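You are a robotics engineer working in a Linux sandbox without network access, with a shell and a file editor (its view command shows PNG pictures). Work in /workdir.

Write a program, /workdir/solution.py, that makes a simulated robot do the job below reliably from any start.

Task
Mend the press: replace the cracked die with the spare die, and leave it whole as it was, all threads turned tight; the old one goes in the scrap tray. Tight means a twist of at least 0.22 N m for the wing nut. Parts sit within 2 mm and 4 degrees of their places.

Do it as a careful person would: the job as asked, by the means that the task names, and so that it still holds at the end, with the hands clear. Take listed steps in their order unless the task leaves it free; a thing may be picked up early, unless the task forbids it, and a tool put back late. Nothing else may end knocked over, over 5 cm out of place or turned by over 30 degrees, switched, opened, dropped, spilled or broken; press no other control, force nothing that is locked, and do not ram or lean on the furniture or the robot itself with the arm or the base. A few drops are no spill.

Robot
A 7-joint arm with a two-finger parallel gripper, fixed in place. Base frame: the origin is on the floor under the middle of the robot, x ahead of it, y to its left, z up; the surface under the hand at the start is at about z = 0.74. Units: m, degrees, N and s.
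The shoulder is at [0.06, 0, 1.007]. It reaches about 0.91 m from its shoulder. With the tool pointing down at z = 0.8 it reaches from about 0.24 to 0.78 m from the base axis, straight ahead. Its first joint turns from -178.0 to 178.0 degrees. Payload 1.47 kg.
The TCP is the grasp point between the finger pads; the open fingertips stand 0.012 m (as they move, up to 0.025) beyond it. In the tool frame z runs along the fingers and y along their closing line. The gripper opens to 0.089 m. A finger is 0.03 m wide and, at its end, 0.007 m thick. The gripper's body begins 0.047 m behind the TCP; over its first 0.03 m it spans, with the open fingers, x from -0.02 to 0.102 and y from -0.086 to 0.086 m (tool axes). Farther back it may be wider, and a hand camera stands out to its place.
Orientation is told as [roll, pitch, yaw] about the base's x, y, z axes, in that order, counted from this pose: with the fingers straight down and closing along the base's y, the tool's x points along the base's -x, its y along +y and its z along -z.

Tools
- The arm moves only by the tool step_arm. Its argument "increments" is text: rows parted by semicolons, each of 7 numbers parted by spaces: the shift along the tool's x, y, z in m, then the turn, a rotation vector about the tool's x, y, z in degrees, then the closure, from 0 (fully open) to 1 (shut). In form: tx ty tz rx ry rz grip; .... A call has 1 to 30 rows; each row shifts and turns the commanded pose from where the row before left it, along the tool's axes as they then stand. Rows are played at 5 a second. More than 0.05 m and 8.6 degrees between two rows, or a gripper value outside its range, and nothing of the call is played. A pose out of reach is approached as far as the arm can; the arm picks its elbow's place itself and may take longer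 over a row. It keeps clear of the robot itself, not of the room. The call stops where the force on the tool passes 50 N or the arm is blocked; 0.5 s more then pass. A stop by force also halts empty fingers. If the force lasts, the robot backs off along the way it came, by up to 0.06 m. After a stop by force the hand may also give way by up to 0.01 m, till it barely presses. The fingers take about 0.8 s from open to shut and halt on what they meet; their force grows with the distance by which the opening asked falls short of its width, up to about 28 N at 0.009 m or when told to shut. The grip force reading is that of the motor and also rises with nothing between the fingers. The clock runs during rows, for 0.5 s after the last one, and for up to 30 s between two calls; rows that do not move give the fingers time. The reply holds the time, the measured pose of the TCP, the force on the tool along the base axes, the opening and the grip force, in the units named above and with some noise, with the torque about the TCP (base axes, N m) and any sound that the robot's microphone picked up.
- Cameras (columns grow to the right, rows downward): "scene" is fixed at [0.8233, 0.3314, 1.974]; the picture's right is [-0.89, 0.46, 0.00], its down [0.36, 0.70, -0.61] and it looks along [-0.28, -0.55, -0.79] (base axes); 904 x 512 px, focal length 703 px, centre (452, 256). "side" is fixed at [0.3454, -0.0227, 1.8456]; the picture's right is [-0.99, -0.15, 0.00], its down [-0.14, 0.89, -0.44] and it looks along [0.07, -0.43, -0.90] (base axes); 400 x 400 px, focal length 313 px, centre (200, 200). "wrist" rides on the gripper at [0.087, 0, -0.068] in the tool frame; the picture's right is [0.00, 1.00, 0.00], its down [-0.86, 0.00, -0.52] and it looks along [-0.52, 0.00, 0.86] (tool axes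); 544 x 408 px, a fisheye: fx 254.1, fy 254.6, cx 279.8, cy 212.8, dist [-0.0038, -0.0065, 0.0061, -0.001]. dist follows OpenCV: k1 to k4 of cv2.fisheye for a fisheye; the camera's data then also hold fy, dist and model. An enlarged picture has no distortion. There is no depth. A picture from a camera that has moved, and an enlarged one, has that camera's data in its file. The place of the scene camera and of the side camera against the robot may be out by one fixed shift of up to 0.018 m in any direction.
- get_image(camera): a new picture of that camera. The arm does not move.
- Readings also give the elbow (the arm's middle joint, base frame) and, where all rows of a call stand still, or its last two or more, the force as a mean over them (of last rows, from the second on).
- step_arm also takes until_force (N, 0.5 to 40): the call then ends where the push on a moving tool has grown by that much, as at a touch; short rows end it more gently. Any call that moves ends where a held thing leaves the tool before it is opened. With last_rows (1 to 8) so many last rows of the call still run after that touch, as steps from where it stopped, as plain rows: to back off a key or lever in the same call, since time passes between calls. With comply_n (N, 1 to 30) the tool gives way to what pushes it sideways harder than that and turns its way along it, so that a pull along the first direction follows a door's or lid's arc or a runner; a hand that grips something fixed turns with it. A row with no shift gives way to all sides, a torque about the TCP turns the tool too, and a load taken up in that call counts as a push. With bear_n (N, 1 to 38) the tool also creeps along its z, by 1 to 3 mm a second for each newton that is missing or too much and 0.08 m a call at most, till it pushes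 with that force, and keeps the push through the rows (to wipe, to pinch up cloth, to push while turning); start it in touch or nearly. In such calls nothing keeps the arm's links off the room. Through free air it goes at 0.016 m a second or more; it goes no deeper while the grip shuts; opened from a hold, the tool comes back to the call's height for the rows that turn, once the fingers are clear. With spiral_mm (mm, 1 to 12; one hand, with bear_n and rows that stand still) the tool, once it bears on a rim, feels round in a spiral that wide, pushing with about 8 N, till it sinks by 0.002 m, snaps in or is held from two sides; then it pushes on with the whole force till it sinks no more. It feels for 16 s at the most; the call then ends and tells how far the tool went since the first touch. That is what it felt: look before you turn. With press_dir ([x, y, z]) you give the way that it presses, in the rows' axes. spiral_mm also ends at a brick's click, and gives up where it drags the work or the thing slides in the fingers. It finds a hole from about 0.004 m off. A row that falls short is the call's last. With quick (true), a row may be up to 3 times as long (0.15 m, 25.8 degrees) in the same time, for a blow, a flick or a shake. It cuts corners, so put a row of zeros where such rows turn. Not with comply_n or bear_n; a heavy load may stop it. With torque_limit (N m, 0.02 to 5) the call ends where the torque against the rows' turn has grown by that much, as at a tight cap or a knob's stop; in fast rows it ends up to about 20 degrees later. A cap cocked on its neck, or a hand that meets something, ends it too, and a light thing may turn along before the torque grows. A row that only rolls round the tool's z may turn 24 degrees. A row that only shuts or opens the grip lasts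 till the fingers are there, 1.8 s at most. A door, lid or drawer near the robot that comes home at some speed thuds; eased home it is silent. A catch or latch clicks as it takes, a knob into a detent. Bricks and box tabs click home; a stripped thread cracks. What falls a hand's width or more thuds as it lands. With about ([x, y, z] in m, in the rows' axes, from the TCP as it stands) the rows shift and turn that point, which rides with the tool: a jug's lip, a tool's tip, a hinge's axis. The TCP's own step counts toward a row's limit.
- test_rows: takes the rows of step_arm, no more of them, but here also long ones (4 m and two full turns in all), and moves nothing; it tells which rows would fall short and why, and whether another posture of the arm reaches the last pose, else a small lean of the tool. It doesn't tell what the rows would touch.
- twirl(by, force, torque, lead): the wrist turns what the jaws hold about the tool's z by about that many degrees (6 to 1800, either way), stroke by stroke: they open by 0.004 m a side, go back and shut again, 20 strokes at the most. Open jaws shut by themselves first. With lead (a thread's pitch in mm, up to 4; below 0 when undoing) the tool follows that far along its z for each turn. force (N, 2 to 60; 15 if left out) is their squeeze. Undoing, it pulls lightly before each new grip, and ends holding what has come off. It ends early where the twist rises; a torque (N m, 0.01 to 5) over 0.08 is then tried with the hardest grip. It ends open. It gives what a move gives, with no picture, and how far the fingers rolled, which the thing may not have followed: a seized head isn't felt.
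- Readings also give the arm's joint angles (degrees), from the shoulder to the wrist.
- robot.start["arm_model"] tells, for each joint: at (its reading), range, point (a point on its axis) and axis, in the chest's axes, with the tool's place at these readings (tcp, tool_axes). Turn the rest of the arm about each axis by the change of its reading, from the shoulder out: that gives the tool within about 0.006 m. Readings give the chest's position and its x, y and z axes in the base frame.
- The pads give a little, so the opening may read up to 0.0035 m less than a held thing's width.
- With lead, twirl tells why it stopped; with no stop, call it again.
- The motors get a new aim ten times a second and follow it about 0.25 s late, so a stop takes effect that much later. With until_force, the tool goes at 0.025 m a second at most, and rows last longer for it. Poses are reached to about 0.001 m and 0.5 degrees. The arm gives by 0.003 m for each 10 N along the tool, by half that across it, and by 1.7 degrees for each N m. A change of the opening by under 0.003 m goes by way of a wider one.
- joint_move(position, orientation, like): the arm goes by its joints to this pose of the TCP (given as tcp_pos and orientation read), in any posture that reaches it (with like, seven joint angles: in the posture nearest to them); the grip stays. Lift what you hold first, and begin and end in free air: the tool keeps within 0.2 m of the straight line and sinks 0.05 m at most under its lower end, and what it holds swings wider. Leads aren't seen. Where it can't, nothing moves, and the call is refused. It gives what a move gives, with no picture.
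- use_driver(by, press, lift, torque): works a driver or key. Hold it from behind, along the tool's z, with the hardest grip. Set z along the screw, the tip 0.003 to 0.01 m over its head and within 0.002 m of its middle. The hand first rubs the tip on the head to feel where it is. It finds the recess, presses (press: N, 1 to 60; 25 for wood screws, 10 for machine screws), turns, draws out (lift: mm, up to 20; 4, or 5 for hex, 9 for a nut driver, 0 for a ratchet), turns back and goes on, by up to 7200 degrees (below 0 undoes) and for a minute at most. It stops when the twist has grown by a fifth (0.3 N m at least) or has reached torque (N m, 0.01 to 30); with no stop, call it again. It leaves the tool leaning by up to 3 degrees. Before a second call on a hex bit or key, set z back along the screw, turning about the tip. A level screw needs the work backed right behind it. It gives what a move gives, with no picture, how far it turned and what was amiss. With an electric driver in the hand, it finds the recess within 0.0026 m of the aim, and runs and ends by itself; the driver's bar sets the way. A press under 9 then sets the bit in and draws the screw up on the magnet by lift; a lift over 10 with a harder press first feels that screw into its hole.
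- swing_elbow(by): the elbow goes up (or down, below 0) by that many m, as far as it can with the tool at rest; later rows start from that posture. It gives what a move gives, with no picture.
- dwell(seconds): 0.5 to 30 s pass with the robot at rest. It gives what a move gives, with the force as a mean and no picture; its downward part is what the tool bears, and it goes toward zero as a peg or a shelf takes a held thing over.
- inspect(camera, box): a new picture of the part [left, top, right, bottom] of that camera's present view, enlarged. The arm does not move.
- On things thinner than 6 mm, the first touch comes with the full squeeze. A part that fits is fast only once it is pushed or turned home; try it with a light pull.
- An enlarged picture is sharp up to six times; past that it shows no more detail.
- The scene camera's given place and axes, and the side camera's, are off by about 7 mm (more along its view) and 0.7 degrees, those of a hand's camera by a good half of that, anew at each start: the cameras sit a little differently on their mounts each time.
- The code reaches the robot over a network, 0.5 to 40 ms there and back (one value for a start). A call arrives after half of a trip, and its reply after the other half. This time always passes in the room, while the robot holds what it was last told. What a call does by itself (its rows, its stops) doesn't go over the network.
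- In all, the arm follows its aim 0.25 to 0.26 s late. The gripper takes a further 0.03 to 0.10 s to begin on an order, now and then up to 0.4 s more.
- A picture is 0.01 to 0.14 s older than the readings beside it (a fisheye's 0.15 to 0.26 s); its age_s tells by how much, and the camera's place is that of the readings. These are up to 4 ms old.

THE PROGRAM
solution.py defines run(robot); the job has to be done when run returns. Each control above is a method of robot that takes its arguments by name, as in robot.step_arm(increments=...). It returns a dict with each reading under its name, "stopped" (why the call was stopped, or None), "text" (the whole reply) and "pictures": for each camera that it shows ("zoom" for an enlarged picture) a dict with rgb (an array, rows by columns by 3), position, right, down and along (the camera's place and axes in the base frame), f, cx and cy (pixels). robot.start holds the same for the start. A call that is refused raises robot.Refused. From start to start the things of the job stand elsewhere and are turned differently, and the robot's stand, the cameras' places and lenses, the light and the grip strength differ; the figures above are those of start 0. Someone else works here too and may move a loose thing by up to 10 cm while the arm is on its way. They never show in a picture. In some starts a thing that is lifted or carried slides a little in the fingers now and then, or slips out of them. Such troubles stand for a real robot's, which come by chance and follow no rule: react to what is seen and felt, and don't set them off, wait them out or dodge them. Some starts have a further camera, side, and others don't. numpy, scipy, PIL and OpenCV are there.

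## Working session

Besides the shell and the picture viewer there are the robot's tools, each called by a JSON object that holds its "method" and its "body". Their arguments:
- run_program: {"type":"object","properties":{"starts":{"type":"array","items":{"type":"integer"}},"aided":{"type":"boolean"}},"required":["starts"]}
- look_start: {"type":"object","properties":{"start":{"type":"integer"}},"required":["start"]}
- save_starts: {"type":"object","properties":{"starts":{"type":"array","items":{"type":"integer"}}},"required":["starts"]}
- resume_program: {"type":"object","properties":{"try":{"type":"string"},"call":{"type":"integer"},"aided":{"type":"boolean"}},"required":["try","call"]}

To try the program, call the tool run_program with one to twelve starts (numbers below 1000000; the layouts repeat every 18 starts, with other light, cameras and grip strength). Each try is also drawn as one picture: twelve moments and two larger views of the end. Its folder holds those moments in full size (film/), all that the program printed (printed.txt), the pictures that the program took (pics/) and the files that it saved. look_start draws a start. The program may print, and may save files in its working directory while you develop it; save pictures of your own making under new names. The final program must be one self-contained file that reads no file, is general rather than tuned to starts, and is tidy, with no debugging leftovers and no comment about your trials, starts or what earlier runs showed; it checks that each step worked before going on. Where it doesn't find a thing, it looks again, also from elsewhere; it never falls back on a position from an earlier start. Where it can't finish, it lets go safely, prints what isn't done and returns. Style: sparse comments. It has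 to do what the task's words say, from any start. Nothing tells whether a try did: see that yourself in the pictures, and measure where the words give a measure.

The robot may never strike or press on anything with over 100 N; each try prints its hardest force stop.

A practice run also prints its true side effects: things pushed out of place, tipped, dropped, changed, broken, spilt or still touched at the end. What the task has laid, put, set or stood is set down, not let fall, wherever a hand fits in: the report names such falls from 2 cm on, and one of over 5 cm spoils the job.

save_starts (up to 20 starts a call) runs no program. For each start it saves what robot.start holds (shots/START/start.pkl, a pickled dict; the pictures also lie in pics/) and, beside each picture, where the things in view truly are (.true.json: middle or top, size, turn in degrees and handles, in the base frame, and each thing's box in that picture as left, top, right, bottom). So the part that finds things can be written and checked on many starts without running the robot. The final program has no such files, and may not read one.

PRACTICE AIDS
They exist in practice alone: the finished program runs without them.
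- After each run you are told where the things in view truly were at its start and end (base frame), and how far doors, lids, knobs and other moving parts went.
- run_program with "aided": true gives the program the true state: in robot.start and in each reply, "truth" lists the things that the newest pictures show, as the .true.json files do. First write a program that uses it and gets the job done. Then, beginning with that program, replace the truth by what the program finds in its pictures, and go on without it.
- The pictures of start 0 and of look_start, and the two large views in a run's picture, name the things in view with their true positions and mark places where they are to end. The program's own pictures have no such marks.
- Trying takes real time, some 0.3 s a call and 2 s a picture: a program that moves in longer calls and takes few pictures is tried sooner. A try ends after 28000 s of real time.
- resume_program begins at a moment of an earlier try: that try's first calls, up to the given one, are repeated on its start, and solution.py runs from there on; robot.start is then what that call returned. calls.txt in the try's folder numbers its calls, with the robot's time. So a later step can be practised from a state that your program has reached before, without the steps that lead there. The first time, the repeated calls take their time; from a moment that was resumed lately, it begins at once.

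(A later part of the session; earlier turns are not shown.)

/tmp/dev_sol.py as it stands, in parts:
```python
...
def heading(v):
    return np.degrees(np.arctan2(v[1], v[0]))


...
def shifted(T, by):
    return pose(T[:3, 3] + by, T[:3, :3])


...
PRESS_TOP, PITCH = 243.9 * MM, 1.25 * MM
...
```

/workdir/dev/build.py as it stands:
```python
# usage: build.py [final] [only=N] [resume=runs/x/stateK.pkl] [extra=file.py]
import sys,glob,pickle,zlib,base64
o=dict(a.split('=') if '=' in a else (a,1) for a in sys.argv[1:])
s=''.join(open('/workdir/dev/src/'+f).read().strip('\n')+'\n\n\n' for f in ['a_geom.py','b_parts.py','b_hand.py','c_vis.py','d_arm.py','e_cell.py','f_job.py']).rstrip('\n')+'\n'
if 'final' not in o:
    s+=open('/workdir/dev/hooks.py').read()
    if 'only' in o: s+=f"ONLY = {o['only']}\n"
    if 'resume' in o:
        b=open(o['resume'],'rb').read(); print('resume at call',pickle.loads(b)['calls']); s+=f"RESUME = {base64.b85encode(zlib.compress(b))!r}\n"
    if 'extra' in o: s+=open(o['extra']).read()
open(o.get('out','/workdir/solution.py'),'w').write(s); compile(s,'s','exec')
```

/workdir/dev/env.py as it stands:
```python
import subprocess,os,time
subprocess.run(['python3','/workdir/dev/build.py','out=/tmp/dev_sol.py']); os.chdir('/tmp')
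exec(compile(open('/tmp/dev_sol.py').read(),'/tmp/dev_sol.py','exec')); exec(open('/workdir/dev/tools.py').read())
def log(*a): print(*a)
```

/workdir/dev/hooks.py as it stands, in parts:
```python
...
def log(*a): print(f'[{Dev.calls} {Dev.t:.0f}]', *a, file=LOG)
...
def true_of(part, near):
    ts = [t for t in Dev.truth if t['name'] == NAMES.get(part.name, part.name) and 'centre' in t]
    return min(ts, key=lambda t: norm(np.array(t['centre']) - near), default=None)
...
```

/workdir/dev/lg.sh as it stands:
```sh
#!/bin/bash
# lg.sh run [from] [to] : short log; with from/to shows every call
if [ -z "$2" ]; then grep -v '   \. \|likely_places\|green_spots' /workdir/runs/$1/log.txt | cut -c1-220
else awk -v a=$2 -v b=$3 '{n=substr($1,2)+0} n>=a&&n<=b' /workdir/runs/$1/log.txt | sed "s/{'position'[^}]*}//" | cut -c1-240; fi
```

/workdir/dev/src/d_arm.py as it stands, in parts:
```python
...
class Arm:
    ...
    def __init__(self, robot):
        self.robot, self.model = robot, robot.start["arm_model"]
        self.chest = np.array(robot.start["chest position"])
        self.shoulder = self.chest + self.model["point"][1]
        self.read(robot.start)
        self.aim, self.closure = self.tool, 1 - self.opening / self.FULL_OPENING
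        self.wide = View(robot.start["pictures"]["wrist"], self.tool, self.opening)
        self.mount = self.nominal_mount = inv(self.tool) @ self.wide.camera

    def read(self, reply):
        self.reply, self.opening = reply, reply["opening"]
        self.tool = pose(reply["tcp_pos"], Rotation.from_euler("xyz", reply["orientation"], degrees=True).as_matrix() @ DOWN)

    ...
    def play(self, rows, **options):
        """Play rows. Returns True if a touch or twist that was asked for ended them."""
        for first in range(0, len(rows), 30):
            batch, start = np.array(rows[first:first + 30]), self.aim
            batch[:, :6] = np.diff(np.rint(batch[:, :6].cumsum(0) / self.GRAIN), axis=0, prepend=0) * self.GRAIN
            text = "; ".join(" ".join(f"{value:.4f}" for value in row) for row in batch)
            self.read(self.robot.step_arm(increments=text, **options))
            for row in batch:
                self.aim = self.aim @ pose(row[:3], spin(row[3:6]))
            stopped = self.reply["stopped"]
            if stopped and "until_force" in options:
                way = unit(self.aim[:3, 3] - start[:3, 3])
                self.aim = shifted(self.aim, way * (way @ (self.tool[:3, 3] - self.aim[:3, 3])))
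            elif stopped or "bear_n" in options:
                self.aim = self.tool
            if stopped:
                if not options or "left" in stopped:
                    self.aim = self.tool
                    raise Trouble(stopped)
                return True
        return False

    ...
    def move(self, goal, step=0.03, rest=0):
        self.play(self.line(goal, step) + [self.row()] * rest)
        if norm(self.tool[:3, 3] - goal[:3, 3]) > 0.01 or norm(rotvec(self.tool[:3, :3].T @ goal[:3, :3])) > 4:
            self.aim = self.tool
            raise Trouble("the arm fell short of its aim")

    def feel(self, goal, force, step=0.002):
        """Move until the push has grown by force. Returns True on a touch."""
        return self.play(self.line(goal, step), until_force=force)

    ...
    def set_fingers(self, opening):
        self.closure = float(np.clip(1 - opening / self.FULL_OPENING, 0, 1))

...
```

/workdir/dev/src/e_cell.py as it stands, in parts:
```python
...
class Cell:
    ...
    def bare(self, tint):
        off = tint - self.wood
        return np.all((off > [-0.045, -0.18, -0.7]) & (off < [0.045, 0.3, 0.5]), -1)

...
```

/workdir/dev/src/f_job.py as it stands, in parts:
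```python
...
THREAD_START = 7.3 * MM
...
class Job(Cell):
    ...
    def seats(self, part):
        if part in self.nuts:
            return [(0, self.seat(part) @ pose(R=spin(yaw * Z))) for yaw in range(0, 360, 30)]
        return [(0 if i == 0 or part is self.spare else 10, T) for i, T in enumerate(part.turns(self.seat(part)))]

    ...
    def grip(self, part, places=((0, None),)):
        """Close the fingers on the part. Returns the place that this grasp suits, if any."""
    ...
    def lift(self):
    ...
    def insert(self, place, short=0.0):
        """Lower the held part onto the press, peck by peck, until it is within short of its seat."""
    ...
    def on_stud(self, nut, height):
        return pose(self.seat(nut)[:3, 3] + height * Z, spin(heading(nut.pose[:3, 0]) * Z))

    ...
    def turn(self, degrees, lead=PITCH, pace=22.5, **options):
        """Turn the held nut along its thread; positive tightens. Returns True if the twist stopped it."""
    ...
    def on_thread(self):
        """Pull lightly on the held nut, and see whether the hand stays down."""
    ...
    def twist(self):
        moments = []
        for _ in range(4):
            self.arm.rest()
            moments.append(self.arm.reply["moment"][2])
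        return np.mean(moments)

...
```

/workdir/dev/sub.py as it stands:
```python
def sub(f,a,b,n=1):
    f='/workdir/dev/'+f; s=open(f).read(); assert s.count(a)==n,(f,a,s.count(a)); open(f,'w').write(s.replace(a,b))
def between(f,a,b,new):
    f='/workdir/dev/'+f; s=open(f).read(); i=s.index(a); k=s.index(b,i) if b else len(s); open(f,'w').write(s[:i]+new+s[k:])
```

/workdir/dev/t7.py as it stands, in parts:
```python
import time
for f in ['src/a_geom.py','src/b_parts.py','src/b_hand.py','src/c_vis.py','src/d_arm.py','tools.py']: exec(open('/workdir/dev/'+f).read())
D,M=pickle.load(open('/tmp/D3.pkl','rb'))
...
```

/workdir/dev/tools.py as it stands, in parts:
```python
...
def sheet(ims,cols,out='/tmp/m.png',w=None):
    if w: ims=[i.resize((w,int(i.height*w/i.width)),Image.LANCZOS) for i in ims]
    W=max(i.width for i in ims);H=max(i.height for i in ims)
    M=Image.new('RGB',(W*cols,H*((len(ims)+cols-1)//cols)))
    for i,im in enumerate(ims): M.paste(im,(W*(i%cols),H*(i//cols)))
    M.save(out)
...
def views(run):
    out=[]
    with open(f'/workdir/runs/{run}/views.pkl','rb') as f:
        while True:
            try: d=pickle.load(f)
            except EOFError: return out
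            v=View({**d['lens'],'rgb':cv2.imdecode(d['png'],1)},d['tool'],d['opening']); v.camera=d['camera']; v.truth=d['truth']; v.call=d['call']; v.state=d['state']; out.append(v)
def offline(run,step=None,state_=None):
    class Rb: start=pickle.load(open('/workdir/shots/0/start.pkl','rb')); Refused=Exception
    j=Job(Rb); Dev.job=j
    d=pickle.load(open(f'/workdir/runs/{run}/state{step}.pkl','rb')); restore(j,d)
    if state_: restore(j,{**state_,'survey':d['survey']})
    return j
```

View /tmp/m.png

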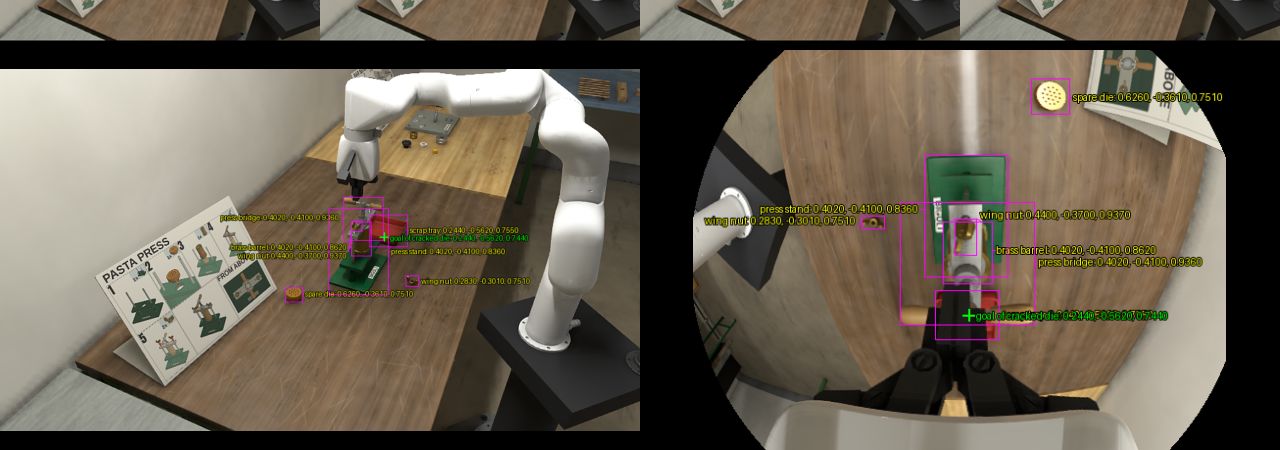

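```bash
cd /workdir/dev; python3 - <<'E'
exec(open('sub.py').read())
sub('src/d_arm.py','''        self.aim, self.closure = self.tool, 1 - self.opening / self.FULL_OPENING
''','''        self.aim = self.tool
        self.set_fingers(self.opening)
''')
E
cat > /tmp/x.py <<'E'
def dev_steps(job):
    def exp():
        nut, arm = job.nuts[0], job.arm
        place = job.grip(nut, job.seats(nut)); job.lift()
        def st(tag):
            t = true_of(nut, arm.tool[:3, 3]); log('STATE', tag, t and (t['centre'], t['yaw'], t['tilt']), 'tool', round(heading(arm.tool[:3, 0]), 1), round(arm.tool[2, 3] * 1000, 1))
        def down():
            arm.feel(shifted(arm.aim, -0.008 * Z), 2)
        job.insert(place, THREAD_START); nut.pose = job.on_stud(nut, THREAD_START); st('inserted')
        if not job.on_thread(): down()
        st('pulled')
        log('stop', job.turn(-30, 0, 3, torque_limit=0.15)); st('back30 no lead'); job.twist()
        if not job.on_thread(): down()
        st('pulled')
        log('stop', job.turn(-30, PITCH, 3, torque_limit=0.15)); st('back30 lead'); job.twist()
        if not job.on_thread(): down()
        arm.move(shifted(arm.aim, 0.003 * Z))
        log('stop', job.turn(-30, PITCH, 3, torque_limit=0.15)); st('back30 pull'); job.twist()
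        if not job.on_thread(): down()
        for k in range(3):
            down(); arm.move(shifted(arm.aim, -0.001 * Z))
            log('stop', job.turn(20, PITCH, 5, torque_limit=0.15)); st('fwd20')
            if not job.on_thread(): down()
        for k in range(5):
            log('stop', job.turn(-20, PITCH, 5, torque_limit=0.15)); st('back20'); job.twist()
            if not job.on_thread(): break
    return [(exp,)] * 10
E
python3 build.py resume=../runs/023_start108/state9.pkl extra=/tmp/x.py
```

```text
resume at call 293
```

{"method": "resume_program", "body": {"try": "023_start108", "call": 293, "aided": true}}

```text
start 108: the program ran to its end; ended at 534 s after 77 calls; force stops 0; side effects: press nut is still touched; picture: runs/024_start108/film.png
truly, at the start (base frame, m): spare die middle [0.519, -0.54, 0.751], turned -83.0 degrees; brass barrel middle [0.332, -0.481, 0.862], turned -135.0 degrees; press bridge middle [0.332, -0.481, 0.936], turned -135.0 degrees; wing nut middle [0.375, -0.438, 0.929], turned -135.0 degrees; wing nut middle [0.29, -0.523, 0.929], turned -135.0 degrees; scrap tray top [0.173, -0.633, 0.744], turned -135.0 degrees; press stand middle [0.332, -0.481, 0.836], turned -135.0 degrees
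truly, at the end (base frame, m): spare die middle [0.332, -0.48, 0.815], turned -135.0 degrees; brass barrel middle [0.331, -0.481, 0.862], turned -135.0 degrees; press bridge middle [0.331, -0.48, 0.936], turned -135.0 degrees; wing nut middle [0.272, -0.311, 0.751], turned -60.0 degrees; wing nut middle [0.289, -0.523, 0.942], turned -102.0 degrees; cracked die middle [0.173, -0.633, 0.755], turned -120.0 degrees; scrap tray top [0.173, -0.633, 0.744], turned -135.0 degrees; press stand middle [0.332, -0.481, 0.836], turned -135.0 degrees; scrap tray middle [0.173, -0.633, 0.755], turned -135.0 degrees
done 370 534.2
```

```bash
cd /workdir/dev; ./lg.sh 024_start108 308 380 | grep -v 'dwell' | sed 's/ j .*STOP/ STOP/' | cut -c1-175
```

```text
[308 466]    . step_ 2  [0.2892, -0.5224, 0.9727] [0.0, 0.2, 45.3] F [-0.3, -0.4, -0.5] M [0.03, 0.0, -0.02] op 0.0042 j -1.7 68.2  
[309 467]    . step_ 2  [0.2891, -0.5224, 0.9726] [0.0, 0.2, 45.3] F [0.6, -0.9, -0.6] M [-0.03, -0.03, -0.01] op 0.0042 j -1.7 68.2  
[310 468]    . step_ 2  [0.2887, -0.5237, 0.9727] [0.7, -0.1, 45.3] F [0.2, -0.1, -0.5] M [0.0, 0.01, -0.03] op 0.0042 j -1.8 68.0  
[310 468] settle [-0.22 -0.89  0.4 ] [0.49 0.22 0.1 ] (0.0s) []
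[311 469]    . step_ 10 {'until_force': 3} [0.2893, -0.5236, 0.9648] [0.6, 0.0, 45.3] F [0.1, -0.6, -0.1] M [-0.02, -0.04, -0.01] op 0.0042 STOP stopped in row 6: the force on
[311 469] STATE inserted ([0.289, -0.523, 0.936], -135.0, 0) tool -134.7 964.8
[312 470]    . step_ 3  [0.2888, -0.5235, 0.9694] [0.7, -0.1, 45.3] F [0.26, -0.96, -2.01] M [-0.04, 0.03, 0.0] op 0.0042 j -1.9 68.0  
[312 470] on_thread False 7.3 (0.0s) []
[313 472]    . step_ 5 {'until_force': 2} [0.2892, -0.5235, 0.9648] [0.6, -0.1, 45.3] F [0.3, -0.3, 1.0] M [-0.01, -0.04, 0.03] op 0.0042 STOP stopped in row 4: the force on t
[313 472] STATE pulled ([0.289, -0.523, 0.936], -135.0, 0) tool -134.7 964.8
[314 473]    . step_ 11 {'torque_limit': 0.15} [0.2892, -0.5235, 0.9648] [0.6, 0.0, 47.1] F [0.7, 0.5, -0.2] M [0.0, -0.03, -0.13] op 0.0042 STOP stopped in row 3: the torque 
[314 473] stop True
[314 473] STATE back30 no lead ([0.289, -0.523, 0.936], -133.0, 0) tool -132.9 964.8
[318 477] twist -0.108 7.3 (0.0s) []
[319 478]    . step_ 3  [0.2894, -0.5235, 0.9687] [0.6, 0.0, 47.3] F [0.52, -0.47, -2.01] M [-0.01, 0.04, 0.02] op 0.0042 j -2.0 66.0  
[319 478] on_thread False 7.3 (0.0s) []
[320 480]    . step_ 5 {'until_force': 2} [0.289, -0.5233, 0.9649] [0.6, 0.0, 47.3] F [0.2, -0.5, -0.1] M [0.0, 0.03, -0.04] op 0.0042 STOP stopped in row 4: the force on the 
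[320 480] STATE pulled ([0.289, -0.523, 0.936], -133.0, 0) tool -132.7 964.9
[321 480]    . step_ 11 {'torque_limit': 0.15} [0.289, -0.5233, 0.9649] [0.6, 0.0, 47.7] F [0.4, 0.5, -0.3] M [0.0, 0.0, -0.24] op 0.0042 STOP stopped in row 2: the torque gre
[321 480] stop True
[321 480] STATE back30 lead ([0.289, -0.523, 0.936], -133.0, 0) tool -132.3 964.9
[325 484] twist -0.268 7.3 (0.0s) []
[326 486]    . step_ 3  [0.2894, -0.5238, 0.9691] [0.5, 0.0, 47.7] F [0.17, -0.83, -1.64] M [-0.04, -0.01, -0.01] op 0.0042 j -2.2 65.6  
[326 486] on_thread False 7.3 (0.0s) []
[327 487]    . step_ 5 {'until_force': 2} [0.289, -0.5235, 0.9649] [0.5, 0.0, 47.7] F [0.0, 0.0, -0.1] M [0.03, -0.02, 0.04] op 0.0042 STOP stopped in row 4: the force on the 
[328 488]    . step_ 1  [0.2893, -0.5234, 0.9675] [0.4, 0.0, 47.7] F [0.4, 1.3, 0.1] M [-0.04, -0.03, 0.03] op 0.0042 j -2.3 65.6  
[329 490]    . step_ 11 {'torque_limit': 0.15} [0.2889, -0.5236, 0.968] [0.6, -0.4, 77.6] F [-0.1, -1.0, -0.2] M [0.0, 0.0, -0.02] op 0.0042 j 0.7 36.3  
[329 490] stop False
[329 490] STATE back30 pull ([0.289, -0.523, 0.939], -102.0, 0) tool -102.4 968.0
[333 494] twist -0.008 7.41 (0.0s) []
[334 496]    . step_ 3  [0.289, -0.5235, 0.9724] [0.6, -0.4, 77.6] F [-0.06, -0.14, -0.41] M [0.01, 0.0, 0.0] op 0.0042 j 0.6 36.4  
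[334 496] on_thread False 7.41 (0.0s) []
[335 497]    . step_ 5 {'until_force': 2} [0.2893, -0.5236, 0.9651] [0.6, -0.3, 77.6] F [0.5, 0.2, 0.5] M [-0.01, -0.03, 0.0] op 0.0042 STOP stopped in row 5: the force on the
[336 498]    . step_ 5 {'until_force': 2} [0.2893, -0.5236, 0.9651] [0.6, -0.3, 77.6] F [1.4, -0.2, 0.7] M [0.01, -0.03, 0.01] op 0.0042 STOP stopped in row 3: the force on th
[337 499]    . step_ 1  [0.2893, -0.5236, 0.9651] [0.6, -0.3, 77.6] F [-0.2, -0.1, 0.0] M [-0.03, -0.04, 0.02] op 0.0042 j 0.5 36.4  
[338 501]    . step_ 5 {'torque_limit': 0.15} [0.2891, -0.5236, 0.965] [0.5, -0.3, 57.4] F [0.4, -0.5, 1.9] M [0.01, 0.01, 0.02] op 0.0042 j -2.6 55.6  
[338 501] stop False
[338 501] STATE fwd20 ([0.289, -0.523, 0.936], -123.0, 0) tool -122.6 965.0
[339 502]    . step_ 3  [0.2891, -0.5236, 0.965] [0.6, -0.4, 57.4] F [1.47, -3.5, -6.72] M [-0.15, -0.05, 0.04] op 0.0042 j -2.7 55.6  
[340 502]    . step_ 1  [0.2891, -0.5236, 0.965] [0.6, -0.4, 57.4] F [0.2, -0.6, -0.9] M [-0.02, 0.03, 0.03] op 0.0042 j -2.7 55.6  
[340 502] on_thread True 7.34 (0.0s) []
[341 504]    . step_ 5 {'until_force': 2} [0.2891, -0.5236, 0.965] [0.5, -0.3, 57.4] F [-0.1, 0.0, 0.0] M [0.02, 0.02, 0.01] op 0.0042 STOP stopped in row 3: the force on the 
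[342 504]    . step_ 1  [0.2891, -0.5236, 0.965] [0.5, -0.3, 57.4] F [-0.5, 0.9, 1.1] M [0.02, 0.0, -0.02] op 0.0042 j -2.8 55.5  
[343 506]    . step_ 5 {'torque_limit': 0.15} [0.289, -0.5235, 0.9649] [0.7, -0.2, 37.7] F [-0.3, 0.7, 2.8] M [0.02, -0.04, 0.03] op 0.0042 j -5.8 74.5  
[343 506] stop False
[343 506] STATE fwd20 ([0.289, -0.523, 0.936], -142.0, 0) tool -142.3 964.9
[344 507]    . step_ 3  [0.289, -0.5235, 0.9649] [0.8, -0.2, 37.7] F [0.79, -4.67, -5.31] M [-0.15, -0.09, 0.06] op 0.0042 j -5.9 74.5  
[345 508]    . step_ 1  [0.289, -0.5235, 0.9649] [0.7, -0.2, 37.7] F [-0.8, -3.4, 1.0] M [-0.04, -0.05, 0.02] op 0.0042 j -5.9 74.5  
[345 508] on_thread True 7.27 (0.0s) []
[346 509]    . step_ 5 {'until_force': 2} [0.289, -0.5235, 0.9649] [0.7, -0.2, 37.8] F [0.1, -0.3, 0.9] M [-0.01, -0.03, -0.02] op 0.0042 STOP stopped in row 2: the force on t
[347 509]    . step_ 1  [0.289, -0.5235, 0.9649] [0.7, -0.2, 37.8] F [0.0, 0.4, 1.9] M [-0.01, 0.01, 0.03] op 0.0042 j -5.9 74.4  
[348 511]    . step_ 5 {'torque_limit': 0.15} [0.2889, -0.5234, 0.9648] [0.8, 0.1, 17.5] F [-0.8, 0.8, 1.7] M [-0.03, -0.16, 0.06] op 0.0042 j -9.1 94.0  
[348 511] stop False
[348 511] STATE fwd20 ([0.289, -0.523, 0.936], -162.0, 0) tool -162.5 964.8
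[349 512]    . step_ 3  [0.289, -0.5234, 0.9649] [1.0, 0.2, 17.5] F [1.11, -3.67, -6.31] M [-0.04, -0.22, 0.02] op 0.0042 j -9.1 94.0  
[350 513]    . step_ 1  [0.289, -0.5234, 0.9649] [0.9, 0.2, 17.5] F [-0.1, 1.0, -0.9] M [0.03, -0.08, 0.05] op 0.0042 j -9.2 93.9  
[350 513] on_thread True 7.2 (0.0s) []
[351 514]    . step_ 5 {'torque_limit': 0.15} [0.289, -0.5234, 0.9649] [0.5, 0.2, 37.6] F [0.0, -0.5, 0.4] M [0.01, -0.01, 0.01] op 0.0042 j -7.1 74.6  
[351 514] stop False
[351 514] STATE back20 ([0.289, -0.523, 0.936], -142.0, 0) tool -142.4 964.9
[355 518] twist 0.0 7.27 (0.0s) []
[356 519]    . step_ 3  [0.2891, -0.5234, 0.965] [0.7, 0.2, 37.5] F [1.31, -3.15, -6.89] M [-0.07, -0.03, 0.01] op 0.0042 j -7.2 74.7  
[357 520]    . step_ 1  [0.2891, -0.5234, 0.9649] [0.7, 0.2, 37.5] F [-1.1, 2.2, -0.7] M [0.06, 0.0, -0.04] op 0.0042 j -7.3 74.7  
[357 520] on_thread True 7.27 (0.0s) []
[358 522]    . step_ 5 {'torque_limit': 0.15} [0.2892, -0.5235, 0.965] [0.6, -0.1, 57.5] F [0.6, 0.8, -1.5] M [-0.21, 0.14, -0.01] op 0.0042 j -5.2 55.1  
[358 522] stop False
[358 522] STATE back20 ([0.289, -0.523, 0.936], -123.0, 0) tool -122.5 965.0
[362 526] twist 0.018 7.34 (0.0s) []
[363 527]    . step_ 3  [0.2891, -0.5236, 0.965] [0.8, -0.3, 57.4] F [1.6, -2.57, -7.64] M [-0.19, 0.05, -0.03] op 0.0042 j -5.2 55.1  
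[364 528]    . step_ 1  [0.2891, -0.5236, 0.965] [0.7, -0.3, 57.4] F [-0.1, -0.4, -3.5] M [-0.09, 0.1, -0.03] op 0.0042 j -5.3 55.0  
[364 528] on_thread True 7.34 (0.0s) []
[365 529]    . step_ 5 {'torque_limit': 0.15} [0.2891, -0.5239, 0.9661] [0.6, -0.5, 77.7] F [-0.6, 0.2, -1.2] M [0.01, 0.0, 0.01] op 0.0042 j -3.1 35.3  
[365 529] stop False
[365 529] STATE back20 ([0.289, -0.523, 0.937], -102.0, 0) tool -102.3 966.1
[369 533] twist -0.01 7.41 (0.0s) []
[370 534]    . step_ 3  [0.2891, -0.5235, 0.971] [0.6, -0.4, 77.7] F [0.09, 0.01, -0.5] M [0.0, -0.01, 0.02] op 0.0042 j -3.2 35.4  
[370 534] on_thread False 7.41 (0.0s) []
```

```bash
cd /workdir/dev
cat > /tmp/a.py <<'E'
exec(open('/workdir/dev/env.py').read())
ims=[]
for run,calls in [('022_start32',(10,369)),('022_start41',(6,290)),('022_start18',(267,)),('022_start25',(219,)),('023_start100',(6,)),('023_start105',(10,)),('023_start111',(14,))]:
    j=offline(run,1)
    for v in views(run):
        if v.call in calls and v.lens.get('model')=='fisheye':
            off=v.tint-j.wood; bare=j.bare(v.tint)
            brass=(off[...,0]<-0.08)&(off[...,1]>0.0)
            m=np.dstack([off[...,0]>0.3,brass,bare]).astype(np.uint8)*255
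            ims+=[Image.fromarray(v.rgb[:300,60:500]),Image.fromarray(m[:300,60:500])]
sheet(ims,4)
E
python3 /tmp/a.py
```

```text
(no output)
```

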